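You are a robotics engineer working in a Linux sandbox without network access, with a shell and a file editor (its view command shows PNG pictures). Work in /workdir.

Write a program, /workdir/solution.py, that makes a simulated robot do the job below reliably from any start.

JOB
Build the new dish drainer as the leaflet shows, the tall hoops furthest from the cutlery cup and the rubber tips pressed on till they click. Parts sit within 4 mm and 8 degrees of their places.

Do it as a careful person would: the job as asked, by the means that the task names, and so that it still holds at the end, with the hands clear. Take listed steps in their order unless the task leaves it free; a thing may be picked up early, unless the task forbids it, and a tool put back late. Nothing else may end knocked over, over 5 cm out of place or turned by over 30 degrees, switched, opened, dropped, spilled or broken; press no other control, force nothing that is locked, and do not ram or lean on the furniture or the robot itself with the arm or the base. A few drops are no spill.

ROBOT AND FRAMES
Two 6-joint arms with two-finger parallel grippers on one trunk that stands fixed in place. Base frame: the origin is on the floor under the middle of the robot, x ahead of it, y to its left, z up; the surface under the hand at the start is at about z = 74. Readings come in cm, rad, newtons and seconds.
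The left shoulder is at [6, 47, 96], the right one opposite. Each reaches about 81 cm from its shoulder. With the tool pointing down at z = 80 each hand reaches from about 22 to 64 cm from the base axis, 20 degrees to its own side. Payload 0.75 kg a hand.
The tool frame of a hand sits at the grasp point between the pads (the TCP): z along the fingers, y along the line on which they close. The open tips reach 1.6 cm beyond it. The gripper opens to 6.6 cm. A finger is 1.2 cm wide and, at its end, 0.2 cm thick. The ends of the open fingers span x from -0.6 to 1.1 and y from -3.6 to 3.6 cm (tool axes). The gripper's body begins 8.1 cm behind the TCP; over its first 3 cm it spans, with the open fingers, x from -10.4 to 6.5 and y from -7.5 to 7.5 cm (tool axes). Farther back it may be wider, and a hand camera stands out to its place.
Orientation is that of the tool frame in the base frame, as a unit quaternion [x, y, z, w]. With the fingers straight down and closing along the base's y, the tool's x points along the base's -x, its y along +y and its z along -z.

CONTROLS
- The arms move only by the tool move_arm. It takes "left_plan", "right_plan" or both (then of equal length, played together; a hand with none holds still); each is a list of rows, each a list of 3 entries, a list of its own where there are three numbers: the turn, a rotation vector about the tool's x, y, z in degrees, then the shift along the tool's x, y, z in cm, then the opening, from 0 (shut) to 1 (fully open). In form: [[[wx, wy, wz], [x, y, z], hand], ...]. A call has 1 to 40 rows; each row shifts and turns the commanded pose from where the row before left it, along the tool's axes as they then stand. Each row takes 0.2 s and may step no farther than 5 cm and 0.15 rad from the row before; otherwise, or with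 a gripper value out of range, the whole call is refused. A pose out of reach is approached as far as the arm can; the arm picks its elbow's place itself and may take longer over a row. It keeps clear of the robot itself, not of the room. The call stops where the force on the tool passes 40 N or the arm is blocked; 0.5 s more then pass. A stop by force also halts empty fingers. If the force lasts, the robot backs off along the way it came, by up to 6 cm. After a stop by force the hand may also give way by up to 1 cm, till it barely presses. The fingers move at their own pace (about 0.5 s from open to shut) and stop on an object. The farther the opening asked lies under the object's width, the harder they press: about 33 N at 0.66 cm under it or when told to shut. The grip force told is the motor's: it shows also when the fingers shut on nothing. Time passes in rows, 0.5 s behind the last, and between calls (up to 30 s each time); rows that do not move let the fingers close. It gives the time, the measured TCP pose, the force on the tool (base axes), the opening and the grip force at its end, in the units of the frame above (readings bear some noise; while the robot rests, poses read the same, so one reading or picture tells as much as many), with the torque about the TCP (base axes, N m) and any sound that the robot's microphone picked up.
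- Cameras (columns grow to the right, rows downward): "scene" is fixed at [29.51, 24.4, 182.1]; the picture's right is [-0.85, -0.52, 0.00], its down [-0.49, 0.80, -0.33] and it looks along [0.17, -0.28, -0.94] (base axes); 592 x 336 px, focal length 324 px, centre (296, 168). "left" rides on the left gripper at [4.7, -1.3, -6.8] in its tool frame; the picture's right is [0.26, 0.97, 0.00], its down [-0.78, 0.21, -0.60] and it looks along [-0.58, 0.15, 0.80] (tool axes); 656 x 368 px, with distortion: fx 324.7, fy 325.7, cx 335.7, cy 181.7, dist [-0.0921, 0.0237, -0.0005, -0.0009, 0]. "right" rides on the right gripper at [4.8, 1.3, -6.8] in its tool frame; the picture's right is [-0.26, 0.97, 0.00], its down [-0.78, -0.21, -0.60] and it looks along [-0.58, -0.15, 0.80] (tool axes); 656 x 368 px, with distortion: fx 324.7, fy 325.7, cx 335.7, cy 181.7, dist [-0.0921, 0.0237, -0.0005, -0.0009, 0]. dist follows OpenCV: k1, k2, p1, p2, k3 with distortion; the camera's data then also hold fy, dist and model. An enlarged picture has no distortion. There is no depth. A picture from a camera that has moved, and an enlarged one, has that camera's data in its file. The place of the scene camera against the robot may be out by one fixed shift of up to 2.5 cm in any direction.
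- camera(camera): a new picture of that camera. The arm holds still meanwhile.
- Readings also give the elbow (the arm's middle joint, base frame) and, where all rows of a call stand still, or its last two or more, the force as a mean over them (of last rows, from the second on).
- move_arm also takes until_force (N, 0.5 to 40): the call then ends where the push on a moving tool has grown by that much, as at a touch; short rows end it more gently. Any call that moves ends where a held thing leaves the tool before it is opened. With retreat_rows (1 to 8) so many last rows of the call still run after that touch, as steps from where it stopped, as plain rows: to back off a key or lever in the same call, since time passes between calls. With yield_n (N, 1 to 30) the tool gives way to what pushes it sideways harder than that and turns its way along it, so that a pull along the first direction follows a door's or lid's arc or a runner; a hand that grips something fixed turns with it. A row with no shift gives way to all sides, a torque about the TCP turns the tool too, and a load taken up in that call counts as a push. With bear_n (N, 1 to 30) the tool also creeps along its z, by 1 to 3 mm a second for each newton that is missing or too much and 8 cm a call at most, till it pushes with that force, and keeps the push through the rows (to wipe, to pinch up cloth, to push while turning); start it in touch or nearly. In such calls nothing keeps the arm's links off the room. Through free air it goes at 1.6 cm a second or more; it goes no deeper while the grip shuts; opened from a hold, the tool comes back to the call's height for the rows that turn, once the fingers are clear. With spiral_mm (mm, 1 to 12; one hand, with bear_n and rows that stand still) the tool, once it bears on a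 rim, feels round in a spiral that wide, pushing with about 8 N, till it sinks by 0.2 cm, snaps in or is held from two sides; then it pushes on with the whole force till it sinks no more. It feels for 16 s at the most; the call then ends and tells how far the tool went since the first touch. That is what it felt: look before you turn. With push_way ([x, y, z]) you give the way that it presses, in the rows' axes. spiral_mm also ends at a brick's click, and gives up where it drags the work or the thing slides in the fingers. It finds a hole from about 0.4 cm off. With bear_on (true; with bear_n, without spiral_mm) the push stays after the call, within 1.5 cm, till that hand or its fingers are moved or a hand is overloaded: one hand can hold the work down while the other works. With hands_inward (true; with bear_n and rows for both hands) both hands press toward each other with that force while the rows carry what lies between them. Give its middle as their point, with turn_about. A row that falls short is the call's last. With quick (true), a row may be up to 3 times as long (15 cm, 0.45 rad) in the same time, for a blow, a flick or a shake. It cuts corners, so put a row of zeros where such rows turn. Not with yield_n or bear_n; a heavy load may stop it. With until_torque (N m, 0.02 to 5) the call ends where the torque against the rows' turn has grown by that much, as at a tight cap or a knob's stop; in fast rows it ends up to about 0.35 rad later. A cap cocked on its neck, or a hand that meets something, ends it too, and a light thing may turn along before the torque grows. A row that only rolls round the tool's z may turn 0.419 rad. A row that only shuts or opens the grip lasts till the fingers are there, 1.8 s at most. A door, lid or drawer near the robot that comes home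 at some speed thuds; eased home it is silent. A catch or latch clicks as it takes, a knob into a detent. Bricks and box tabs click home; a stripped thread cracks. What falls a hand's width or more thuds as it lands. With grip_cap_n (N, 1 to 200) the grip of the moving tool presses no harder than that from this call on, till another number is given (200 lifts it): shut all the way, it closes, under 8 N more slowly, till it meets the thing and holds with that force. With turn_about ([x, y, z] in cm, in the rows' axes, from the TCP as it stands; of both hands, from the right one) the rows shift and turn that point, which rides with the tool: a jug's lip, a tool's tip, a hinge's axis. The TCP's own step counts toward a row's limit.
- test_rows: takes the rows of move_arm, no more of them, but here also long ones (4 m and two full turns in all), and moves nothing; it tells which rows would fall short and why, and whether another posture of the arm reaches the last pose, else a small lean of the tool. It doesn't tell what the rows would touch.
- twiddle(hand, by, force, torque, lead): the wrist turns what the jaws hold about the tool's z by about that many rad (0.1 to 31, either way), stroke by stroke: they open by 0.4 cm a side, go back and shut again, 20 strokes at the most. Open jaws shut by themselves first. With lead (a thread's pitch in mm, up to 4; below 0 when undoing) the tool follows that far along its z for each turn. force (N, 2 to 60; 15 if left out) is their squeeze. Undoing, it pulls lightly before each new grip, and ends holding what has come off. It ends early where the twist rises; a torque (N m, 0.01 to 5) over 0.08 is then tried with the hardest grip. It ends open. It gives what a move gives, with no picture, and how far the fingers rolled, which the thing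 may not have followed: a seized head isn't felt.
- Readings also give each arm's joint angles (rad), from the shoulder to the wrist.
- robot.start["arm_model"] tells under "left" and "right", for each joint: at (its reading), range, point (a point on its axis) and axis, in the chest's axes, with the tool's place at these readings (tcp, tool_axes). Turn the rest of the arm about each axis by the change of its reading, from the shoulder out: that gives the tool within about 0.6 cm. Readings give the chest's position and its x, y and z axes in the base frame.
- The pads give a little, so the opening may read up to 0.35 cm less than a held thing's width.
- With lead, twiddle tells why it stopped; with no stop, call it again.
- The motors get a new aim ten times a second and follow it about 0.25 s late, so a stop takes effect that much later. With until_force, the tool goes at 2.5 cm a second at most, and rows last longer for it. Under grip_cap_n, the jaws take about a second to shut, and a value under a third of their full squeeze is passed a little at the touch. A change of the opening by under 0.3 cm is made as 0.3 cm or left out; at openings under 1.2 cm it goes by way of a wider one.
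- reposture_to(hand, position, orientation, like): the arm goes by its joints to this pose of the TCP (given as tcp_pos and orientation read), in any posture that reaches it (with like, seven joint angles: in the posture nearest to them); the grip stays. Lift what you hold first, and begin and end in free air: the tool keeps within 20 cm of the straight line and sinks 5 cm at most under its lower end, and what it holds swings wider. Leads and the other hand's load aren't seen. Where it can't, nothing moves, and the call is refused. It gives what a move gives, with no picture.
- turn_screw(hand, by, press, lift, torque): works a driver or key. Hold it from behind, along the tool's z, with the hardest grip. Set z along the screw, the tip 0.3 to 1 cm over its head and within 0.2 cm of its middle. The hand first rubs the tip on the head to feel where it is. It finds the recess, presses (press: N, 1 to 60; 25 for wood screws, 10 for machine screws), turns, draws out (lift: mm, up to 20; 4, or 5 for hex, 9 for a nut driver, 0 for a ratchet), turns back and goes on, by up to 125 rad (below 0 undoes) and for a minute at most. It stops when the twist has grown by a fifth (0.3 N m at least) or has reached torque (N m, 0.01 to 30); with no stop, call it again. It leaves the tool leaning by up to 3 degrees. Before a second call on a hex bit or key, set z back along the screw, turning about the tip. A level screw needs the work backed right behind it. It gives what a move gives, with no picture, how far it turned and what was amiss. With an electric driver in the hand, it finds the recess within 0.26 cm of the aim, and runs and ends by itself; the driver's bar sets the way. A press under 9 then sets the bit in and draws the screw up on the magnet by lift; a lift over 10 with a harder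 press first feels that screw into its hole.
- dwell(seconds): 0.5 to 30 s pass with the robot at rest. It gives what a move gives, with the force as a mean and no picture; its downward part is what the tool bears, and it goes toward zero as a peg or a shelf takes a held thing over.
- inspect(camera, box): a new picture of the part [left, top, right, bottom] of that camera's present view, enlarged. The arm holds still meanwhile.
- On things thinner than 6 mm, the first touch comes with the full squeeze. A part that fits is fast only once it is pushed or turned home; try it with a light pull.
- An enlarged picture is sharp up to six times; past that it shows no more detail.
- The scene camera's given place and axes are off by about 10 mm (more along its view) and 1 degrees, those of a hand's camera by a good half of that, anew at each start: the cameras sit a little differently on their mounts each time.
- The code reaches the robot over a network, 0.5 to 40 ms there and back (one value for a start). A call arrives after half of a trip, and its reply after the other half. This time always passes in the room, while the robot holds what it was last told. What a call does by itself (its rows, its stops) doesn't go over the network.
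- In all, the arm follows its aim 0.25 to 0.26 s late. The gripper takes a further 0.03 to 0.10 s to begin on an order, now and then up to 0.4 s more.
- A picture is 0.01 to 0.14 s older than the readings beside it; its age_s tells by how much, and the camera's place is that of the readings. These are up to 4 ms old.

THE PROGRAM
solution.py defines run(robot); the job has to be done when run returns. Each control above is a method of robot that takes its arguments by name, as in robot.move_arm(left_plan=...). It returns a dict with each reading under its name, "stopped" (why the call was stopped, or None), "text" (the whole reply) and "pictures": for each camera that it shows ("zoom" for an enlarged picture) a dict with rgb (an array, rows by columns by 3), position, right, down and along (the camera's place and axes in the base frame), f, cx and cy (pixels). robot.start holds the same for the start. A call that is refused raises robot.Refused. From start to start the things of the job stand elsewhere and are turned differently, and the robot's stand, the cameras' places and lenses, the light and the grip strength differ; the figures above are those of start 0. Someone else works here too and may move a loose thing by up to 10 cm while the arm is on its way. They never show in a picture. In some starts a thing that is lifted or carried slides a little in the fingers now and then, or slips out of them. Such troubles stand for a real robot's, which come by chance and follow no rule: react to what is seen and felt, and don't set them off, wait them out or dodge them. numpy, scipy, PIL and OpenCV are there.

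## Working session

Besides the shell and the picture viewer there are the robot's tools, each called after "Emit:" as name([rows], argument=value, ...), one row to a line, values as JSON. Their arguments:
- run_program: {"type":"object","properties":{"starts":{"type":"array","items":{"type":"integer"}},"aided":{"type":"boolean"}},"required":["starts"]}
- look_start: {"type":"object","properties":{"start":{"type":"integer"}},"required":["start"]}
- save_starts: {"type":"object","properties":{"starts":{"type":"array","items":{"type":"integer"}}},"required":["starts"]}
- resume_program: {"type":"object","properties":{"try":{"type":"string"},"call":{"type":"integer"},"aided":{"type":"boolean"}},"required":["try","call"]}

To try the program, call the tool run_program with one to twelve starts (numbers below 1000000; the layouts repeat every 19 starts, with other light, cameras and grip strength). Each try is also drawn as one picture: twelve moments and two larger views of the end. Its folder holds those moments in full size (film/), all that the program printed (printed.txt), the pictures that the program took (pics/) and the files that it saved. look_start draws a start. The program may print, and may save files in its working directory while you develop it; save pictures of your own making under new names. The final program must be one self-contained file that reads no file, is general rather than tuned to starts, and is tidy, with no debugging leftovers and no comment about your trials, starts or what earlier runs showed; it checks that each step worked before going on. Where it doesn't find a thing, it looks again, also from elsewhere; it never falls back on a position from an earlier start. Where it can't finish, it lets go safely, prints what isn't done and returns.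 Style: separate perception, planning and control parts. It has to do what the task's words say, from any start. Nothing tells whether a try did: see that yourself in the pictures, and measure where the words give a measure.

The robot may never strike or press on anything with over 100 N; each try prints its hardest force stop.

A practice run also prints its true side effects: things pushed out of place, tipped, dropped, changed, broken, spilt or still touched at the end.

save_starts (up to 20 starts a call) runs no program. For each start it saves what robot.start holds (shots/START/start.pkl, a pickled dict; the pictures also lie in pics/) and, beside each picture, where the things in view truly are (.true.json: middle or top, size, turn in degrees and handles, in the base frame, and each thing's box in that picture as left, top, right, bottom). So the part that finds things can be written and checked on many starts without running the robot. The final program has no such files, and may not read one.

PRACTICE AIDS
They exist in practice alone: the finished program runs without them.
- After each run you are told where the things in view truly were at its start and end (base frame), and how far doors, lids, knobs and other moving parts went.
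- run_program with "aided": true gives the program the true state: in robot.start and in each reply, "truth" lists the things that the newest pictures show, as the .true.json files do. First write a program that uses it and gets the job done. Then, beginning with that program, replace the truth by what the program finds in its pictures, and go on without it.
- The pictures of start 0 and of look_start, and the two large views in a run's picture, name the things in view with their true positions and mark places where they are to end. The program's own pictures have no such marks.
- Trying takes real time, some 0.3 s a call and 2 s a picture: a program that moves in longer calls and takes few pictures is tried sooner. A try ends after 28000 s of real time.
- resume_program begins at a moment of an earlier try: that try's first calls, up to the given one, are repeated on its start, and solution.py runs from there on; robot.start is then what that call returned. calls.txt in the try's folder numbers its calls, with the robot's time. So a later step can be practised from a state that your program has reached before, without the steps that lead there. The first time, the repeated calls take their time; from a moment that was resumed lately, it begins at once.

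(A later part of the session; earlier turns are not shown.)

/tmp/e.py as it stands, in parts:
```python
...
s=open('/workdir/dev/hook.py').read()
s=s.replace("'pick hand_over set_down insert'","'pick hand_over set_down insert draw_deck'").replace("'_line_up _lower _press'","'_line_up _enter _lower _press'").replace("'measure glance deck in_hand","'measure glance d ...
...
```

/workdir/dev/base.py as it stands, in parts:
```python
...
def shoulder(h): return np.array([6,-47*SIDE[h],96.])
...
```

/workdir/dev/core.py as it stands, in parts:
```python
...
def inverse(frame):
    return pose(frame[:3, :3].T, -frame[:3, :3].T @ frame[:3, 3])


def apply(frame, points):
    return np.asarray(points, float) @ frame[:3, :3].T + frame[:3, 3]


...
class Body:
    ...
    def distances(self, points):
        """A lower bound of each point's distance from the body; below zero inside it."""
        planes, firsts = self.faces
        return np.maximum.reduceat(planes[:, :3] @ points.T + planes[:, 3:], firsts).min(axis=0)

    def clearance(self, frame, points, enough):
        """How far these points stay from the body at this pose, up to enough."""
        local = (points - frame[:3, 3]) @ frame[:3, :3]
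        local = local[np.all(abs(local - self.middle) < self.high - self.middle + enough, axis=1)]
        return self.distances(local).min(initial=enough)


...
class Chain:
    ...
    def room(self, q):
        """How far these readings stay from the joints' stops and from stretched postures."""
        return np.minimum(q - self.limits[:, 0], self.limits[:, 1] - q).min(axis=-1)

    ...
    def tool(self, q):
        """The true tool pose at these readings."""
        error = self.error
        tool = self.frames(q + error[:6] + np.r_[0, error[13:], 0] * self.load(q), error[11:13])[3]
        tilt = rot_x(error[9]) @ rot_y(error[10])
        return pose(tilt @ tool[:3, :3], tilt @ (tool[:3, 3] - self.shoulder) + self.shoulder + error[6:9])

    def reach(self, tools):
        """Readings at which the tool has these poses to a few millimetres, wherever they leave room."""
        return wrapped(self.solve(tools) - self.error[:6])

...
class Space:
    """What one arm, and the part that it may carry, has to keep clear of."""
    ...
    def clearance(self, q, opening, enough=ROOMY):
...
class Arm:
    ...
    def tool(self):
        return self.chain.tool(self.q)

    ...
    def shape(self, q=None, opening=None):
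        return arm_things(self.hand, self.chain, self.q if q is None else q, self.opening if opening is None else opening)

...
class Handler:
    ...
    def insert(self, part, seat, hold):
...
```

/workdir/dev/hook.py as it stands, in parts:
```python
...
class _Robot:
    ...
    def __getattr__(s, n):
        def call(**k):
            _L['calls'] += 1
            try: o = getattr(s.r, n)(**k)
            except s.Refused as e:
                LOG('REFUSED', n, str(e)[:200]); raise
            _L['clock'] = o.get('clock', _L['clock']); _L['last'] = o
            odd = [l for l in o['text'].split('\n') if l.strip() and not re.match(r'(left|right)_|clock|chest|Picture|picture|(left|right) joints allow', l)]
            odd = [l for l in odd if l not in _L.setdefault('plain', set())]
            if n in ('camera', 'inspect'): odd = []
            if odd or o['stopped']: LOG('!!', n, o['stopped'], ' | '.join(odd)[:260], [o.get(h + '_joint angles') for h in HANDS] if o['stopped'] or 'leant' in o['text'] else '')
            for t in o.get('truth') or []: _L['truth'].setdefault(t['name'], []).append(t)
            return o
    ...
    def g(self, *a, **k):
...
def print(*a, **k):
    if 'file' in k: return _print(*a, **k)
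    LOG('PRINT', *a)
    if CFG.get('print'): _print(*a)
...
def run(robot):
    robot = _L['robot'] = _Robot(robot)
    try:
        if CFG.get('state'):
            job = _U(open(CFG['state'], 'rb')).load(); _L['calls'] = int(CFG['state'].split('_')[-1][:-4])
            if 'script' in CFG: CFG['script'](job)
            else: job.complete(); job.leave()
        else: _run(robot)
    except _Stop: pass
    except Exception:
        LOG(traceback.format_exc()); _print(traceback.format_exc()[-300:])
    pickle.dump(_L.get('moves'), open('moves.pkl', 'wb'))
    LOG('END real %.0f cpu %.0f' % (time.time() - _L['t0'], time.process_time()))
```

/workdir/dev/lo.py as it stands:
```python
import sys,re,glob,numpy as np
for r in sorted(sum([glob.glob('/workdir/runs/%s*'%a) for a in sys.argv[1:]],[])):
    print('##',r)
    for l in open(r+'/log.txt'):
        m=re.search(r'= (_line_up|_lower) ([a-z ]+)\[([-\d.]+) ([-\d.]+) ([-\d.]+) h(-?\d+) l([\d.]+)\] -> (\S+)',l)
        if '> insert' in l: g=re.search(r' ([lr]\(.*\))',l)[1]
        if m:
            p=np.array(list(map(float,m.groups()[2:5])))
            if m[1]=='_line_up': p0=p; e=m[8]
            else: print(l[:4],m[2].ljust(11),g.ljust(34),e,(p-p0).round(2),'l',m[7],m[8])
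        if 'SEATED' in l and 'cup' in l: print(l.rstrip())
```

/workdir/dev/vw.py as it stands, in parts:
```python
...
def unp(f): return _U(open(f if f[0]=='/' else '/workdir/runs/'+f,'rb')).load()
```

```bash
cd /workdir && sed -i "s/r'(left|right)_|clock|chest|Picture/r'stops so far|(left|right)_|clock|chest|Picture/" dev/hook.py && sed -i "s/LOG('END real %.0f cpu %.0f' % (time.time() - _L\['t0'\], time.process_time()))/import resource; LOG('END real %.0f cpu %.0f mb %.0f' % (time.time() - _L['t0'], time.process_time(), resource.getrusage(0).ru_maxrss \/ 1024))/" dev/hook.py && sed -i '/move_arm None stops so far\|reposture_to None stops so far\|dwell None stops so far/d' runs/026*/log.txt
cat > ln.sh <<'E'
#!/bin/bash
# ln.sh run from to : log lines by call number
awk -v a=$2 -v b=$3 '$1>=a && $1<=b' /workdir/runs/$1/log.txt | grep -v "= settle" | sed 's/  */ /g' | cut -c1-${4:-180}
E
chmod +x ln.sh; ./ln.sh 026_start15 70 90; ./ln.sh 026_start9 788 796; sed -n 78,88p runs/026_start15/calls.txt | cut -c1-150
```

```text
 72 145 find cup 1 of 1 [57.60 -25.67 74.27 h174 l0.6] 
 72 145 find sponge dish 1 of 1 [52.81 -37.28 74.18 h174 l0.6] 
 72 145 find divider 1 of 1 [61.90 -38.47 74.24 h87 l2.2] 
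 72 145 find post 3 of 3 [69.95 -24.99 74.33 h-118 l0.4] [69.40 -30.46 74.33 h69 l0.3] [68.86 -35.95 74.32 h59 l0.3] 
 72 145 find tip 3 of 3 [45.71 -27.95 74.28 h-147 l0.2] [46.28 -22.47 74.29 h163 l0.1] [45.13 -33.43 74.28 h66 l0.1] 
 72 145 cal 11111111111111111111 table 73.92 [57.56 1.43 73.92 h-91 l0.0] [ 1.2 0.2 0.1 -4. -2.8 2.3] [-1.1 0.1 0.2 3. -2.5 -4.4]
 72 145 ==== seat 0 handle real 68
 72 145 = choose seat handle -> handle[47.51 24.58 74.34 h-178 l0.9] plan 0.0 l(0.1,0.0,5.0 p14 l0 c0.0) insert l(0.1,0.0,5.0 p14 l0 c0.0) 
 72 145 > pick handle[47.51 24.58 74.34 h-178 l0.9] l(0.1,0.0,5.0 p14 l0 c0.0)
 76 154 = glance handle[47.46 24.41 74.33 h2 l1.0] -> True fit q1.79 n59 v1 d0.146 step [-0. 0.2 -0.3] [ 0.03 -0.16 0.01] 001_glance
 81 158 gripped left 1.34
 82 160 = choose seat handle -> handle[47.53 24.45 76.81 h2 l0.8] plan 0.0 l(0.2,0.0,4.9 p14 l0 c0.0) insert l(0.2,0.0,4.9 p14 l0 c0.0) 
 82 160 > insert handle[47.53 24.45 76.81 h2 l0.8] seat handle l(0.2,0.0,4.9 p14 l0 c0.0)
 84 163 X park the right arm finds no way aside 
 84 163 X insert the right arm finds no way aside 
 84 163 PRINT Looking again, as the right arm finds no way aside.
 84 163 > recover handle[47.53 24.45 76.81 h2 l0.8] False
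 85 166 X recover the right arm cannot go straight there 
 85 166 PRINT Looking again, as the right arm cannot go straight there.
 85 166 > recover handle[47.65 24.37 76.97 h2 l1.0] False
 86 167 X recover the right arm cannot go straight there 
 86 167 PRINT Looking again, as the right arm cannot go straight there.
 86 167 > recover handle[47.68 24.35 77.01 h2 l1.0] False
 87 169 X recover the right arm cannot go straight there 
 87 169 PRINT Looking again, as the right arm cannot go straight there.
 87 169 PRINT Gave up: one mishap followed another. Not put in: handle (2), tall hoop (4), low hoop (4), post (3), tip (3), sponge dish (1), cup (1), divider (1)
 87 169 X park the right arm cannot go straight there 
 88 172 = park left -> 
 88 172 X park the right arm cannot go straight there 
 88 172 END real 80 cpu 16
 792 1424 = measure left -> fit q0.98 n226 v2 d0.049 step [-0.7 0.1 0.1] [-0.01 0.05 -0.06] 057_measure
 792 1424 = at_rest low hoop[49.71 -20.45 75.41 h-177 l0.7] -> 
 792 1424 SEATED low hoop [ 0.01 -0.08 -0.06] lean 0.7 turn 0.1
 792 1424 ==== seat 10 post real 710
 792 1424 = choose seat post -> post[61.99 -44.32 74.48 h56 l0.2] plan 0.2 r(-0.1,0.0,10.0 p30 l0 c0.0) insert r(-0.1,0.0,10.0 p30 l0 c0.0) 
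 792 1424 > pick post[61.99 -44.32 74.48 h56 l0.2] r(-0.1,0.0,10.0 p30 l0 c0.0)
 794 1428 X pick the right arm cannot go straight there 
 794 1428 PRINT Looking again, as the right arm cannot go straight there.
 794 1428 > recover post[61.99 -44.32 74.48 h-169 l0.2] False
 794 1428 X recover the right arm cannot go straight there 
 794 1428 PRINT Looking again, as the right arm cannot go straight there.
 794 1428 > recover post[61.99 -44.32 74.48 h-169 l0.2] False
 794 1428 X recover the right arm cannot go straight there 
 794 1428 PRINT Looking again, as the right arm cannot go straight there.
 794 1428 > recover post[61.99 -44.32 74.48 h-169 l0.2] False
 794 1428 X recover the right arm cannot go straight there 
 794 1428 PRINT Looking again, as the right arm cannot go straight there.
 794 1428 PRINT Gave up: one mishap followed another. Not put in: post (3), tip (3), sponge dish (1), cup (1), divider (1)
 795 1432 = park left -> 
 795 1432 X park the right arm cannot go straight there 
 795 1432 END real 713 cpu 51
78 155.2 s move_arm
79 155.9 s move_arm
80 157.6 s move_arm
81 158.5 s move_arm
82 160.4 s move_arm
83 162.2 s move_arm
84 163.3 s move_arm
85 165.9 s dwell
86 167.4 s dwell
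87 168.9 s dwell
88 172.4 s move_arm
```

```bash
cd /workdir && cat >> dev/vw.py <<'E'
def why(space,q,opening):
    """which term limits the clearance"""
    things=space.arm.shape(q,opening)
    if space.carried: things.append((space.carried[0],things[-1][1]@space.carried[1]))
    placed=[apply(f,b.corners) for b,f in things]; out={}
    out['self']=things[1][0].distances(apply(inverse(things[1][1]),placed[3])).min()
    ac=np.vstack(placed[1:])[:,1]; out['wall']=min(ac.min()-space.walls[0],space.walls[1]-ac.max())
    for k,(p,e) in enumerate(zip(placed,space.EXTRA)):
        if k>=2:
            out['floor%d'%k]=p[:,2].min()-space.floor+.7-2*e
            for j,(b,back) in enumerate(space.solids): out['solid%d_%d'%(j,k)]=b.distances(apply(back,p)).min()+.7-2*e
        for j,c in enumerate(space.clouds): out['link%d_thing%d/%d'%(k,j,len(space.clouds))]=things[k][0].clearance(things[k][1],c,9)-e
    return {k:round(float(v),2) for k,v in sorted(out.items(),key=lambda kv:kv[1])[:3]}
E
cat > /tmp/a.py <<'E'
import sys,time; sys.path.insert(0,'/workdir/dev')
from vw import *
for run,st in [('026_start15','00_72'),('026_start9','10_792')]:
    job=unp(run+'/state/%s.pkl'%st); w=job.world
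    mv=unp(run+'/moves.pkl')
    for m in mv[-4:]: print(m[0],m[1],m[3],m[4],m[6])
    a=w.arms['right']; a.q=[m for m in mv if m[0]=='right'][-1][6]
    print(a.tool[:3,3],a.tool[:3,2],a.chain.room(a.q),a.chain.limits.T, a.chain.reach(a.tool)); print(why(Space(w,a),a.q,a.opening))
E
python3 /tmp/a.py
```

```text
left 3 [ 0.53  0.53  1.76 -0.14  0.69  0.7 ] [ 0.53  0.47  1.75 -0.13  0.75  0.68] [ 0.52  0.48  1.74 -0.13  0.76  0.68]
right 5 [ 1.28  0.86  0.79 -1.2   1.87 -2.03] [ 1.34  0.97  0.53 -1.24  2.   -2.15] [ 1.34  0.97  0.54 -1.24  1.99 -2.15]
right 3 [ 1.34  0.97  0.54 -1.24  1.99 -2.15] [ 1.34  0.99  0.43 -1.28  2.02 -2.24] [ 1.34  0.99  0.43 -1.28  2.02 -2.24]
left 2 [ 0.52  0.47  1.74 -0.13  0.76  0.68] [ 0.26 -0.36  1.87  0.07  1.68  0.24] [ 0.27 -0.36  1.87  0.07  1.68  0.25]
[ 35.36  -1.54 104.64] [ 0.75 -0.54 -0.37] 0.03330787545781133 [[-3.05 -1.82  0.4  -3.05  0.2  -3.05]
 [ 3.05  1.22  3.11  3.05  2.2   3.05]] [ 1.34  1.01  0.39 -1.28  2.02 -2.26]
{'self': 0.03, 'link0_thing0/25': 7.8, 'link0_thing1/25': 7.8}
left 2 [ 1.28  0.89  0.93 -1.    0.72  2.19] [ 1.28  1.12  0.68 -1.15  0.81 -2.08] [ 1.28  1.11  0.7  -1.15  0.8  -2.08]
left 2 [ 1.28  1.11  0.7  -1.15  0.8  -2.08] [ 0.97  0.89  0.79 -0.04  0.84 -1.07] [ 0.96  0.88  0.8  -0.03  0.83 -1.07]
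right 9 [0.51 0.95 0.75 0.05 1.68 0.48] [0.51 0.96 0.44 0.06 1.97 0.51] [0.51 0.94 0.47 0.06 1.95 0.51]
left 1 [ 0.96  0.88  0.8  -0.03  0.83 -1.07] [ 0.29 -0.35  1.87 -0.03  1.62  0.33] [ 0.3  -0.35  1.85 -0.03  1.63  0.33]
[ 51.39 -20.26  94.07] [-0.24 -0.03 -0.97] 0.07784215193185545 [[-3.05 -1.82  0.4  -3.05  0.2  -3.05]
 [ 3.05  1.22  3.11  3.05  2.2   3.05]] [0.51 0.92 0.51 0.06 1.93 0.5 ]
{'self': 1.17, 'link3_thing24/25': 2.34, 'link3_thing23/25': 2.58}
```

```bash
cd /workdir && ./ln.sh 026_start7 470 482 330; ./ln.sh 026_start7 880 896 420;  ./ln.sh 026_start7 1059 1107; ./ln.sh 026_start1 1205 1257
```

```text
 470 844 bear 4 off [-0.15 0.01 -0.35] F [1.0, -1.7, 3.2] turn 0.4
 470 844 = _enter tall hoop[48.23 10.33 76.10 h-1 l0.4] -> True 
 471 845 = _lower tall hoop[48.33 10.08 75.18 h-1 l0.2] -> True 
 479 857 !! move_arm None right hand out of reach, approached as far as the arm can: row 12 (row 12: the arm would meet the robot's body; short by 1.3 cm and 0.017 rad) 
 479 857 X measure the right arm stopped: out of reach 
 479 857 X at_rest the right arm stopped: out of reach 
 479 857 X insert the right arm stopped: out of reach 
 479 857 PRINT Looking again, as the right arm stopped: out of reach.
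 479 857 > recover tall hoop[48.32 10.17 75.23 h-1 l0.0] False
 883 1588 = _line_up post[60.44 1.38 77.28 h-136 l0.1] -> 0.07 
 885 1590 bear 4 off [-0.21 -0.05 -1.4 ] F [-18.0, -13.9, 3.4] turn 1.7
 885 1590 = _enter post[59.95 1.07 75.25 h-136 l1.7] -> True 
 886 1591 = _lower post[60.54 1.60 75.23 h-135 l0.4] -> True 
 889 1596 !! move_arm stopped in row 5 (right hand): the force on the tool passed its limit at 40 N (the readings are from after the stop) (hand on the other arm); the commanded pose is now the measured one stops so far: 1, the hardest at 40 N | stopped in row 5 (right hand): the force on the tool passed its limit at 40 N (the readings are from after the stop) (hand on the other arm); the commanded pose is now the me
 889 1596 X insert the right arm stopped: stopped in row 5 (right hand): the force on the tool passed its limit at 40 N (the readings are from after the stop) (hand on the other arm); the commanded pose is now the measured one 
 889 1596 PRINT Looking again, as the right arm stopped: stopped in row 5 (right hand): the force on the tool passed its limit at 40 N (the readings are from after the stop) (hand on the other arm); the commanded pose is now the measured one.
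 889 1596 > recover post[60.40 1.32 75.23 h-136 l0.0] False
 896 1612 = measure left -> fit q1.67 n147 v2 d0.044 step [0.2 0.2 0. ] [-0.21 -0.02 0.02] 075_measure
 896 1612 = at_rest post[60.54 1.48 75.25 h-136 l0.3] -> 
 896 1612 SEATED post [0.1 0.16 0.02] lean 0.3 
 896 1612 ==== seat 13 tip real 848
 896 1612 = choose seat tip -> tip[38.59 -29.10 74.21 h59 l0.3] plan 4.8 r(0.1,0.0,1.7 p10 l0 c0.0) rest r(0.1,0.0,1.7 p10 l0 c1.1) 
 896 1612 > pick tip[38.59 -29.10 74.21 h59 l0.3] r(0.1,0.0,1.7 p10 l0 c0.0)
1060 1913 = measure right -> fit q1.00 n62 v2 d0.056 step [0.3 0.2 0. ] [ 0.02 -0.03 0.03] 089_measure
1060 1913 = at_rest tip[60.55 16.37 86.26 h134 l0.2] -> 
1060 1913 SEATED post [-0.01 0.04 0. ] lean 0.3 
1060 1913 SEATED tip [0.02 0.04 0.03] lean 0.4 
1060 1913 ==== seat 15 tip real 1042
1060 1913 = choose seat tip -> tip[38.83 -18.10 74.21 h-54 l0.3] plan 1.7 r(0.4,0.0,1.5 p50 l0 c0.7) insert r(0.4,0.0,1.5 p50 l0 c0.2) 
1060 1913 > pick tip[38.83 -18.10 74.21 h-54 l0.3] r(0.4,0.0,1.5 p50 l0 c0.7)
1064 1917 = glance tip[38.84 -18.28 74.32 h156 l0.6] -> True fit q1.00 n31 v1 d0.075 step [ 0.1 -0.2 -0.1] [-0.13 -0.16 -0.01] 090_glance
1069 1923 gripped right 1.51
1070 1924 = choose seat tip -> tip[38.85 -18.26 76.93 h156 l0.5] plan 1.0 r(0.3,-0.0,1.5 p50 l0 c0.0) insert r(0.3,-0.0,1.5 p50 l0 c0.2) 
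1070 1924 > insert tip[38.85 -18.26 76.93 h156 l0.5] seat tip r(0.3,-0.0,1.5 p50 l0 c0.2)
1077 1947 = measure left -> fit q1.61 n150 v2 d0.047 step [-0.1 0.1 0. ] [-0.03 -0.03 -0.02] 091_measure
1077 1947 = at_rest post[60.54 1.53 75.23 h-136 l0.3] -> 
1087 1966 = measure left -> fit q0.88 n17 v4 d0.136 step [ 0. -0.4 -0. ] [-0.5 -0.01 -0.16] 092_measure
1087 1966 = in_hand tip[60.59 1.80 92.79 h-151 l0.8] -> 
1097 1978 = _line_up tip[60.46 1.54 87.67 h-151 l0.4] -> 0.06 
1098 1979 = _lower tip[60.65 1.73 87.55 h-150 l1.1] -> False 
1099 1981 X insert the tip did not go in 
1099 1981 PRINT Looking again, as the tip did not go in.
1099 1981 > recover tip[60.54 1.64 89.02 h-150 l0.2] False
1101 1984 SEATED post [0.11 0.19 0. ] lean 0.3 
1101 1984 X choose no way was found to bring the tip to its place 
1101 1984 PRINT Gave up: no way was found to bring the tip to its place. Not put in: tip (1), sponge dish (1), cup (1), divider (1)
1102 1989 = park left -> 
1107 2004 = park right -> 
1107 2004 END real 1114 cpu 83
1205 2221 = measure right -> fit q0.76 n54 v2 d0.059 step [0.5 0.7 0. ] [ 0.01 -0.04 -0.01] 104_measure
1205 2221 = at_rest tip[64.55 12.08 86.47 h152 l0.8] -> 
1205 2221 SEATED post [ 0.05 -0.18 0.04] lean 0.1 
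1205 2221 SEATED tip [ 0.03 0.05 -0.01] lean 0.9 
1205 2221 ==== seat 15 tip real 1223
1205 2221 = choose seat tip -> tip[40.82 -24.37 74.44 h-49 l0.2] plan 1.0 r(0.2,0.0,1.3 p50 l0 c0.0) insert r(0.2,0.0,1.3 p50 l0 c0.2) 
1205 2221 > pick tip[40.82 -24.37 74.44 h-49 l0.2] r(0.2,0.0,1.3 p50 l0 c0.0)
1209 2226 = glance tip[40.83 -24.35 74.41 h101 l0.2] -> True fit q1.00 n22 v1 d0.079 step [ 0. 0. -0.] [0.03 0.02 0.01] 105_glance
1213 2231 gripped right 1.56
1214 2233 = choose seat tip -> tip[40.91 -24.33 76.86 h101 l0.5] plan 1.0 r(0.1,0.1,1.3 p50 l0 c0.0) insert r(0.1,0.1,1.3 p50 l0 c0.3) 
1214 2233 > insert tip[40.91 -24.33 76.86 h101 l0.5] seat tip r(0.1,0.1,1.3 p50 l0 c0.3)
1220 2252 = measure left -> fit q1.61 n148 v2 d0.047 step [ 0.3 0.2 -0. ] [-0.13 0.01 0.06] 106_measure
1220 2252 = at_rest post[65.29 -2.86 75.32 h-163 l0.4] -> 
1230 2273 = measure left -> fit q0.00 n0 v2 dinf step [0. 0. 0.] [0. 0. 0.] 107_measure
1230 2273 X in_hand the tip is not where it was 
1230 2273 X insert the tip is not where it was 
1230 2273 PRINT Looking again, as the tip is not where it was.
1230 2273 > recover tip[65.17 -2.79 92.34 h-147 l0.4] True
1239 2293 find tip 0 of 1 108_find
1239 2293 = near_hand tip[65.31 -2.80 93.26 h-147 l1.1] -> False 
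1239 2293 > find_anew tip[65.31 -2.80 93.26 h-147 l1.1]
1240 2295 !! move_arm None heard: thud 
1242 2298 = measure left 0.80 1 -> fit q0.68 n68 v1 d0.064 step [-0. -0. 0.2] [-0.05 0.02 0. ] 109_measure
1242 2298 = deck left -> 0.12 
1242 2298 > survey 
1255 2325 find tip 1 of 1 [63.51 2.37 76.91 h24 l150.8] 110_find
1255 2325 SEATED post [ 0.1 -0.12 -0.12] lean 0.4 
1255 2325 X choose no way was found to bring the tip to its place 
1255 2325 PRINT Gave up: no way was found to bring the tip to its place. Not put in: tip (1), sponge dish (1), cup (1), divider (1)
1256 2329 = park left -> 
1257 2333 = park right -> 
1257 2333 END real 1296 cpu 113
```

```bash
cd /workdir && python3 - <<'E'
import cv2,glob,numpy as np
fs=[glob.glob('runs/%s/dbg/%03d*'%a)[0] for a in [('026_start7',92),('026_start1',107),('026_start1',108),('026_start1',110)]]
ims=[cv2.imread(f) for f in fs]; w=max(i.shape[1] for i in ims)
ims=[cv2.copyMakeBorder(i,0,0,0,w-i.shape[1],0)[:,:1968] for i in ims]
cv2.imwrite('view/t.png',cv2.resize(np.vstack(ims),None,fx=.75,fy=.75,interpolation=cv2.INTER_AREA))
E
```

```text
(no output)
```

View /workdir/view/t.png

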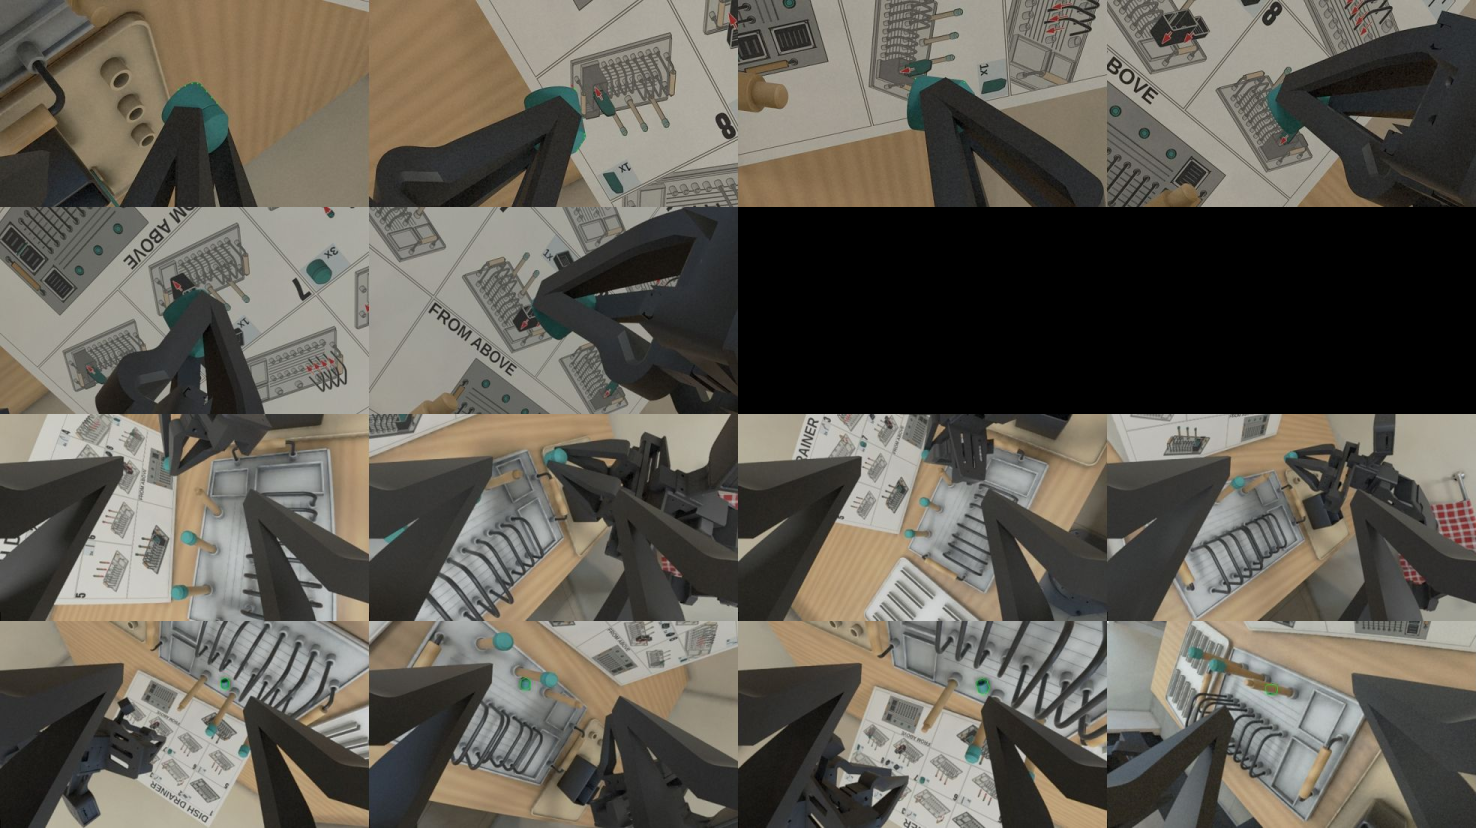

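```bash
cd /workdir && ./ln.sh 026_start1 262 400 170 | grep -v "park\|0.80\|= deck\|PRINT\|> recover"; python3 dev/lo.py 026 | grep -B1 -A1 "False" | head -0
```

```text
 267 535 = measure right -> fit q1.00 n317 v2 d0.036 step [-3.5 0.2 0. ] [ 0.01 -0.07 0.1 ] 017_measure
 267 535 = at_rest tall hoop[52.30 13.16 75.54 h-177 l3.6] -> 
 267 535 SEATED tall hoop [-0.03 -0.23 0.09] lean 3.6 turn 0.0
 267 535 ==== seat 3 tall hoop real 262
 267 535 = choose seat tall hoop -> tall hoop[47.24 44.14 74.33 h-5 l0.7] plan 3.0 l(4.0,0.1,9.3 p19 l10 c0.0) insert l(4.0,0.1,9.3 p19 l10 c1.8) 
 267 535 > pick tall hoop[47.24 44.14 74.33 h-5 l0.7] l(4.0,0.1,9.3 p19 l10 c0.0)
 270 542 = glance tall hoop[47.24 44.14 74.33 h-5 l0.7] -> False fit q0.59 n61 v1 d0.216 step [0.3 0.2 0.9] [0.05 0.07 0. ] 018_glance
 275 550 = measure left -> fit q0.92 n325 v2 d0.040 step [-0.8 -0.7 -0.8] [ 0.08 -0.04 0.15] 019_measure
 275 550 = at_rest tall hoop[47.32 44.09 74.48 h-6 l0.5] -> 
 283 560 gripped left 0.55
 284 562 = choose seat tall hoop -> tall hoop[47.31 44.12 76.90 h-6 l0.5] plan 2.7 l(4.0,0.2,9.3 p18 l10 c0.0) insert l(4.0,0.2,9.3 p18 l10 c1.5) 
 284 562 > insert tall hoop[47.31 44.12 76.90 h-6 l0.5] seat tall hoop l(4.0,0.2,9.3 p18 l10 c1.5)
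 296 603 = measure right -> fit q0.95 n257 v2 d0.039 step [ 7.8 -1.5 -4.2] [-0.03 0.21 -0.15] 021_measure
 296 603 = in_hand tall hoop[52.04 11.64 82.18 h-170 l6.3] -> 
 296 603 X insert the tall hoop has slid in the fingers 
 298 607 = choose seat tall hoop -> tall hoop[52.15 11.69 88.35 h-170 l6.2] plan 4.3 l(4.0,0.0,9.2 p17 l4 c0.0) pass r(-4.2,-0.1,9.2 p46 l10 c0.5) 
 298 607 > hand_over tall hoop[52.15 11.69 88.35 h-170 l6.2] r(-4.2,-0.1,9.2 p46 l10 c0.5)
 304 635 = measure right -> fit q0.81 n320 v2 d0.033 step [ 2.2 -0.1 -1.1] [ 0.04 -0.09 0.3 ] 022_measure
 304 635 = in_hand tall hoop[54.08 -2.60 87.78 h68 l24.6] -> 
 312 646 gripped right 0.53
 314 648 = choose seat tall hoop -> tall hoop[54.08 -2.60 87.78 h68 l24.6] plan 2.0 r(-4.1,-0.1,9.0 p46 l10 c0.0) insert r(-4.1,-0.1,9.0 p46 l10 c0.6) 
 314 648 > insert tall hoop[54.08 -2.60 87.78 h68 l24.6] seat tall hoop r(-4.1,-0.1,9.0 p46 l10 c0.6)
 332 686 = measure left -> fit q0.96 n302 v2 d0.040 step [0. 0. 0.] [-0. 0. 0.] 025_measure
 332 686 = in_hand tall hoop[52.17 12.81 81.19 h13 l8.2] -> 
 332 686 X insert the tall hoop has slid in the fingers 
 334 690 = choose seat tall hoop -> tall hoop[52.06 12.62 85.33 h13 l7.5] plan 5.1 r(-4.3,-0.0,9.8 p44 l2 c0.0) pass l(4.3,0.1,9.1 p61 l10 c1.1) 
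 334 690 > hand_over tall hoop[52.06 12.62 85.33 h13 l7.5] l(4.3,0.1,9.1 p61 l10 c1.1)
 342 714 = measure left -> fit q0.82 n326 v2 d0.032 step [2. 3.5 0.7] [0.12 0.05 0.01] 026_measure
 342 714 = in_hand tall hoop[43.81 5.62 89.38 h103 l35.7] -> 
 349 723 gripped left 0.55
 351 726 = choose seat tall hoop -> tall hoop[43.81 5.62 89.38 h103 l35.7] plan 3.0 l(4.2,0.1,9.2 p61 l10 c0.0) insert l(4.2,0.1,9.2 p61 l10 c1.2) 
 351 726 > insert tall hoop[43.81 5.62 89.38 h103 l35.7] seat tall hoop l(4.2,0.1,9.2 p61 l10 c1.2)
 368 751 = measure right -> fit q0.91 n286 v3 d0.053 step [-11.5 -0.4 2.3] [ 0.11 -0.07 0.18] 029_measure
 368 751 = in_hand tall hoop[52.41 12.66 81.94 h-168 l8.1] -> 
 368 751 X insert the tall hoop has slid in the fingers 
 370 755 = choose seat tall hoop -> tall hoop[52.39 12.61 88.62 h-169 l8.4] plan 3.0 l(4.3,0.0,9.3 p59 l2 c0.0) insert l(4.3,0.0,9.3 p59 l2 c1.2) 
 370 755 > insert tall hoop[52.39 12.61 88.62 h-169 l8.4] seat tall hoop l(4.3,0.0,9.3 p59 l2 c1.2)
 379 779 = measure right -> fit q0.95 n258 v2 d0.049 step [-1.3 -0.5 1.7] [ 0.21 -0.02 -0.03] 031_measure
 379 779 = in_hand tall hoop[52.21 11.01 81.83 h-177 l2.2] -> 
 399 799 = _line_up tall hoop[52.40 10.73 77.26 h-177 l0.4] -> 0.13 
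```

```bash
cd /workdir && cat > dev/lo.py <<'E'
import sys,re,glob,numpy as np
# failed insertions: grasp, fit, motion after line-up, and the next fit
for r in sorted(sum([glob.glob('/workdir/runs/%s*'%a) for a in sys.argv[1:]],[])):
    print('##',r); show=False
    for l in open(r+'/log.txt'):
        m=re.search(r'= (_line_up|_lower) ([a-z ]+)\[([-\d.]+) ([-\d.]+) ([-\d.]+) h(-?\d+) l([\d.]+)\] -> (\S+)',l)
        if '> insert' in l: g=re.search(r' ([lr]\(.*) c',l)[1]
        if '= measure' in l and 'fit' in l: f=re.sub(' +',' ',l[l.index('fit')+4:].strip()).replace('_measure','').replace('step ','')
        if m:
            p=np.array(list(map(float,m.groups()[2:5])))
            if m[1]=='_line_up': p0=p; e=m[8]
            elif show or m[8]=='False':
                print(l[:4],m[2][:6].ljust(6),g.ljust(25),e,'%5.2f %5.2f %5.2f'%tuple(p-p0),m[8][0],f); show=m[8]=='False'
E
python3 dev/lo.py 026
```

```text
## /workdir/runs/026_start1
 186 handle r(-1.4,-0.1,5.0 p44 l0    0.06  0.19  0.16 -0.21 F q0.79 n256 v3 d0.067 [ 0.2 -0.2 0.7] [ 0.37 -0.31 -0.24] 009
 209 handle r(-1.5,-0.4,4.5 p45 l0    0.09  0.27 -0.08 -1.93 T q0.85 n188 v2 d0.070 [-0.9 0.3 -2.5] [-0.27 0.23 0.22] 011
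 448 tall h l(2.3,0.0,9.9 p14 l0      0.14  0.28 -0.23 -0.20 F q0.95 n302 v2 d0.033 [-0.4 5.1 0.3] [ 0.02 -0.09 -0.24] 035
 476 tall h l(2.2,-0.1,9.7 p19 l0     0.06  0.01 -0.07 -2.26 T q0.94 n250 v2 d0.034 [ 2.3 -0.2 -0.3] [0.2 0.01 0.28] 037
 732 low ho r(-2.3,0.0,5.8 p14 l0     0.10  0.28  0.06 -0.63 F q0.90 n238 v2 d0.042 [-1.1 0.1 -0.6] [-0.09 -0.01 0.21] 060
 766 low ho r(-2.2,0.0,6.0 p14 l1     0.07  0.26  0.09 -1.94 T q0.83 n229 v2 d0.048 [ 3.6 -0.1 0.9] [-0.01 -0.01 -0.04] 063
 935 post   r(-0.2,0.0,10.1 p60 l0    0.07 -0.05  0.04 -0.06 F q1.02 n229 v4 d0.070 [-0.3 -1.7 -0.1] [-0.64 -0.25 -0.19] 080
 980 post   r(-0.0,-0.2,9.5 p58 l0    0.10  0.27  0.14 -1.36 F q0.96 n186 v3 d0.067 [-0.5 -1.5 0.1] [-0.07 0.12 -0.13] 083
1013 post   r(-0.1,-0.1,9.3 p56 l0    0.07  0.13  0.05 -1.31 F q0.88 n221 v4 d0.135 [-1.3 -0.8 0.9] [0.25 0.1 0.06] 086
1053 post   r(-0.2,0.0,9.6 p56 l1     0.08  0.17  0.13 -1.61 T q0.83 n258 v4 d0.087 [ 1.4 -1.3 -0.9] [0.09 0.21 0.24] 089
## /workdir/runs/026_start15
## /workdir/runs/026_start7
 167 handle r(-1.6,0.1,5.0 p29 l0     0.04  0.20  0.38 -1.63 F q0.74 n252 v3 d0.059 [-0.1 0. -0.1] [ 0. -0.01 -0.01] 008
 190 handle r(-1.3,-0.1,4.4 p31 l10   0.05  0.19  0.03 -1.55 T q0.98 n222 v2 d0.063 [-4.4 -0.1 -2.2] [-0.02 0.09 0.13] 010
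 295 tall h l(-0.0,-0.1,9.2 p0 l0     0.05  0.26  0.33 -0.59 F q0.87 n278 v2 d0.033 [ 0.5 -0.8 0.4] [ 0.05 -0.02 0.17] 022
 313 tall h l(0.0,-0.1,9.3 p0 l0      0.06  0.07 -0.02 -1.93 T q0.89 n264 v2 d0.036 [-3.5 0.4 -0.6] [ 0.16 -0.05 -0.15] 024
 351 tall h l(-0.0,0.0,9.4 p0 l0      0.05  0.27  0.05 -0.58 F q0.97 n252 v2 d0.035 [ 0.4 -1.2 0.3] [ 0.14 0.14 -0.08] 028
 386 tall h l(0.1,-0.1,9.3 p1 l0      0.24  0.17 -0.61 -2.00 T q0.98 n257 v2 d0.034 [-1.2 -0.4 0.1] [ 0.03 -0.05 -0.02] 030
 436 tall h l(-0.0,0.0,9.2 p14 l0     0.20  0.36  0.07 -0.54 F q0.95 n256 v2 d0.035 [-1.5 0.4 1.3] [ 0.12 -0.09 0.31] 034
 471 tall h l(-0.0,0.1,9.5 p15 l1     0.18  0.06 -0.31 -1.85 T q0.97 n227 v2 d0.037 [ 2. -0.4 -0.8] [-0.09 0.09 -0.03] 036
 717 post   l(0.1,0.0,10.1 p29 l0     0.09  0.36 -0.16 -1.48 F q1.34 n182 v3 d0.052 [ 0.1 -0.9 -0. ] [-0.36 0.1 -0.09] 059
 746 post   l(-0.2,0.1,9.9 p28 l0     0.12  0.53 -0.27 -1.07 F q1.76 n126 v2 d0.053 [-0.4 0.9 0.1] [ 0.14 -0.03 0.04] 061
 773 post   l(-0.1,0.1,10.0 p29 l0    0.06  0.47 -0.22 -1.36 F q1.23 n187 v3 d0.050 [-0.1 1.1 0. ] [-0.2 -0.05 -0.06] 063
 790 post   l(-0.2,0.2,9.8 p30 l0     0.05  0.22 -0.17 -1.33 T q1.70 n127 v2 d0.063 [ 0.1 0.5 -0.2] [0.27 0.08 0.22] 065
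1098 tip    r(0.3,-0.0,1.5 p50 l0     0.06  0.19  0.19 -0.12 F q0.88 n17 v4 d0.136 [ 0. -0.4 -0. ] [-0.5 -0.01 -0.16] 092
## /workdir/runs/026_start9
 209 tall h l(1.2,-0.0,9.4 p20 l14    0.09  0.19  0.16 -0.03 F q0.80 n295 v2 d0.036 [-0.5 0.3 -0. ] [ 0.17 0.17 -0.8 ] 012
 241 tall h l(1.2,0.0,8.6 p20 l14     0.02  0.20 -0.14 -1.61 T q0.98 n316 v2 d0.033 [-4.9 0.3 -0.9] [0.03 0.02 0.1 ] 014
 488 low ho r(-0.0,0.1,5.8 p21 l15    0.19  0.02  0.16 -0.63 F q0.92 n235 v2 d0.042 [ 0.6 -0.6 -0.1] [-0.23 0.12 0.17] 033
 510 low ho r(0.2,0.1,6.1 p21 l14     0.03  0.13  0.05 -0.68 F q0.81 n215 v2 d0.046 [ 1.8 1.3 -0.5] [0.18 0.12 0.11] 035
 539 low ho r(-0.0,0.2,6.1 p18 l13    0.08  0.10 -0.09 -0.57 F q0.69 n213 v2 d0.049 [ 1.8 -0.1 0.6] [ 0.04 0.08 -0.08] 037
 569 low ho r(-0.1,0.3,6.1 p17 l11    0.12  0.10 -0.08 -0.63 F q0.96 n224 v2 d0.040 [ 3.4 -0.3 1.1] [-0.21 -0.14 0.14] 039
 598 low ho r(0.1,0.2,6.2 p16 l7      0.09  0.20 -0.05 -1.79 T q0.98 n227 v2 d0.039 [5.1 0.9 1.3] [ 0.2 -0.26 -0.41] 041
```

```bash
cd /workdir && sed -n '124,215p' src/42_calib.py; for s in 1 7 9; do grep -h "SEATED" runs/026_start$s/log.txt | awk '{$1="";$2="";$3="";print}' | sed 's/lean.*//; s/  */ /g' | tr '\n' ';' | cut -c1-900; echo; grep -h "= deck" runs/026_start$s/log.txt | awk '{printf "%s%s ",substr($5,1,1),$7}'; echo; grep -h " cal " runs/026_start$s/log.txt; done
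```

```text
    def miss(self, camera):
        m = self.back @ camera
        return self.weight @ [(m[2, 1] - m[1, 2]) / 2, (m[0, 2] - m[2, 0]) / 2, (m[1, 0] - m[0, 1]) / 2, *m[:3, 3]]


class Calibration:
    """Joint offsets, camera mounts and the deck's pose, fitted to all sightings of the deck's sockets."""

    MOUNT_SPREAD = np.r_[np.radians([0.6] * 3), [0.5] * 3]

    def __init__(self, cameras):
        self.cameras = cameras
        self.sightings = []
        self.stays = []
        self.table = TABLE_Z

    @property
    def deck(self):
        return stay_pose(self.stays[-1], self.table)

    def count(self, hand):
        return sum(seen.hand == hand for seen in self.sightings)

    def add(self, view, middle):
        """Finds the sockets in a picture and fits anew. Tells whether they were found."""
        places, pixels = find_rings(view, self.table + SOCKETS[0, 2], middle)
        pairs = match_sockets(places)
        if pairs is None:
            return False
        sockets, rings = pairs
        stay = pattern_stay(sockets, places[rings])
        guess = inverse(stay_pose(stay, self.table)) @ view.pose
        camera = camera_from_points(view, guess, SOCKETS[sockets, :3], pixels[rings])
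        sockets, centres = socket_centres(view, camera, range(len(SOCKETS)))
        if len(sockets) < 6 or np.ptp(SOCKETS[sockets, 1]) < 5 or gap(guess, camera)[1] > 0.3:
            return False
        seen = Sighting(view, camera, SOCKETS[sockets, :3], centres)
        before, stays = self._pack(), list(self.stays)
        self.sightings.append(seen)
        for option in ([stays] if stays else []) + [stays + [stay]]:
            self._unpack(before)
            self.stays, seen.stay = option, len(option) - 1
            if self._fit() < 6:
                return True
        self.sightings.pop()
        self._unpack(before)
        return False

    def _pack(self):
        arms = [np.r_[camera.chain.error / Chain.SPREAD, camera.error / self.MOUNT_SPREAD]
                for camera in self.cameras.values()]
        return np.concatenate(arms + [[(self.table - TABLE_Z) / 0.3]] + self.stays)

    def _unpack(self, values):
        size = len(Chain.SPREAD) + 6
        for k, camera in enumerate(self.cameras.values()):
            camera.chain.error = values[size * k:size * k + size - 6] * Chain.SPREAD
            camera.error = values[size * k + size - 6:size * k + size] * self.MOUNT_SPREAD
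        self.table = TABLE_Z + values[2 * size] * 0.3
        self.stays = list(values[2 * size + 1:].reshape(-1, 3))

    def _relative(self, values):
        """Each sighting's camera pose in the deck's frame."""
        self._unpack(values)
        mounts = {hand: camera.mount for hand, camera in self.cameras.items()}
        decks = [inverse(stay_pose(stay, self.table)) for stay in self.stays]
        return [decks[seen.stay] @ self.cameras[seen.hand].chain.tool(seen.q) @ mounts[seen.hand]
                for seen in self.sightings]

    def _fit(self):
        """Fits all unknowns and gives the miss of the worst fitting picture, in units of its noise."""
        values = self._pack()
        bound = len(values) - 3 * len(self.stays)

        def residuals(at):
            misses = [seen.miss(camera) for seen, camera in zip(self.sightings, self._relative(at))]
            return np.concatenate(misses + [at[:bound]])

        for _ in range(5):
            at = residuals(values)
            slope = np.array([(residuals(values + step) - at) / 1e-5 for step in np.eye(len(values)) * 1e-5]).T
            step = np.linalg.lstsq(slope, -at, rcond=1e-9)[0]
            values = values + step
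            if np.abs(slope @ step).max() < 0.3:
                break
        at = residuals(values)
        return max(np.abs(at[-bound:]).max() * 1.2, np.linalg.norm(at[:-bound].reshape(-1, 6), axis=1).max(initial=0))
 handle [-0.03 -0. 0.13] ; handle [ 0.02 -0.29 -0.17] ; tall hoop [-0.03 -0.23 0.09] ; tall hoop [-0.06 -0.17 -0.2 ] ; tall hoop [ 0.07 -0.05 0.03] ; tall hoop [ 0.05 -0.04 0.03] ; low hoop [ 0. -0.06 0.04] ; low hoop [ 0.14 -0.22 0.06] ; low hoop [ 0.18 -0.22 -0.17] ; low hoop [ 0.15 -0.09 0. ] ; post [ 0.07 -0.07 0.04] ; post [ 0.15 -0.03 -0.05] ; post [-0. -0.16 -0.19] ; post [ 0.16 -0.07 -0.05] ; tip [-0.07 0.02 0.19] ; post [ 0.05 -0.18 0.04] ; tip [ 0.03 0.05 -0.01] ; post [ 0.1 -0.12 -0.12] ;

r0.05 l0.30 l0.13 r0.35 r0.04 l0.36 r0.30 r0.08 r0.08 r0.06 r0.04 r0.03 r0.03 l0.22 l0.04 l0.19 r0.27 r0.03 l0.34 l0.28 l0.24 l0.28 l0.12 
  96  223  cal 01111111110000000110111100111101 table 74.04 [56.89 0.81 74.04 h-87 l0.0] [-0.5 -0.3 -0.1  1.8 -0.6  0.7] [-0.7  0.3  0.2  1.8  0.1 -0.9]
 handle [-0.01 -0.01 0.09] ; handle [ 0.02 -0.03 0.24] ; tall hoop [ 0.01 0. -0.01] ; tall hoop [-0.09 -0.03 0. ] ; tall hoop [ 0.01 -0.1 0.02] ; tall hoop [-0.04 -0.37 0.15] ; tall hoop [ 0.15 0.09 -0. ] ; low hoop [-0.01 -0.24 0.06] ; low hoop [-0.11 -0.11 0.2 ] ; low hoop [ 0.03 -0.1 0.01] ; low hoop [ 0. -0.12 -0.01] ; post [ 0.03 -0.07 0.03] ; post [-0.02 0.1 -0.01] ; post [0.1 0.16 0.02] ; post [ 0.09 -0.01 0.02] ; tip [-0.02 0.04 0.04] ; post [-0.01 0.04 0. ] ; tip [0.02 0.04 0.03] ; post [0.11 0.19 0. ] ;

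r0.05 l0.02 l0.05 r0.06 r0.02 r0.04 r0.05 r0.05 r0.08 r0.07 r0.10 r0.09 r0.08 r0.10 r0.11 r0.13 r0.05 r0.11 r0.12 r0.09 l0.13 
  75  153  cal 111111111111111101111 table 73.83 [52.27 5.42 73.83 h-91 l0.0] [ 0.   0.   0.5 -1.7  1.3  2.2] [ 2.1 -0.2 -0.1 -5.2 -0.2 -1.7]
 handle [0.04 0.13 0.08] ; handle [ 0.03 -0.09 0.08] ; tall hoop [ 0.03 -0.04 -0.01] ; tall hoop [ 0. -0.01 0.01] ; tall hoop [ 0.03 -0. 0.11] ; tall hoop [-0. 0.2 0.03] ; low hoop [-0.02 -0.12 -0.02] ; low hoop [ 0.01 -0.16 0.03] ; low hoop [-0.02 0.07 0. ] ; low hoop [ 0.01 -0.08 -0.06] ;

r0.05 l0.05 r0.06 r0.04 r0.06 l0.06 l0.07 l0.06 l0.07 l0.06 l0.10 l0.08 l0.04 l0.12 l0.06 
  75  176  cal 1111101111111011111111 table 74.07 [53.34 -14.47 74.07 h-87 l0.0] [-0.6 -0.2 -0.   1.7  0.6 -2.4] [-0.6  0.1 -0.2  2.2  0.7 -1.3]
```

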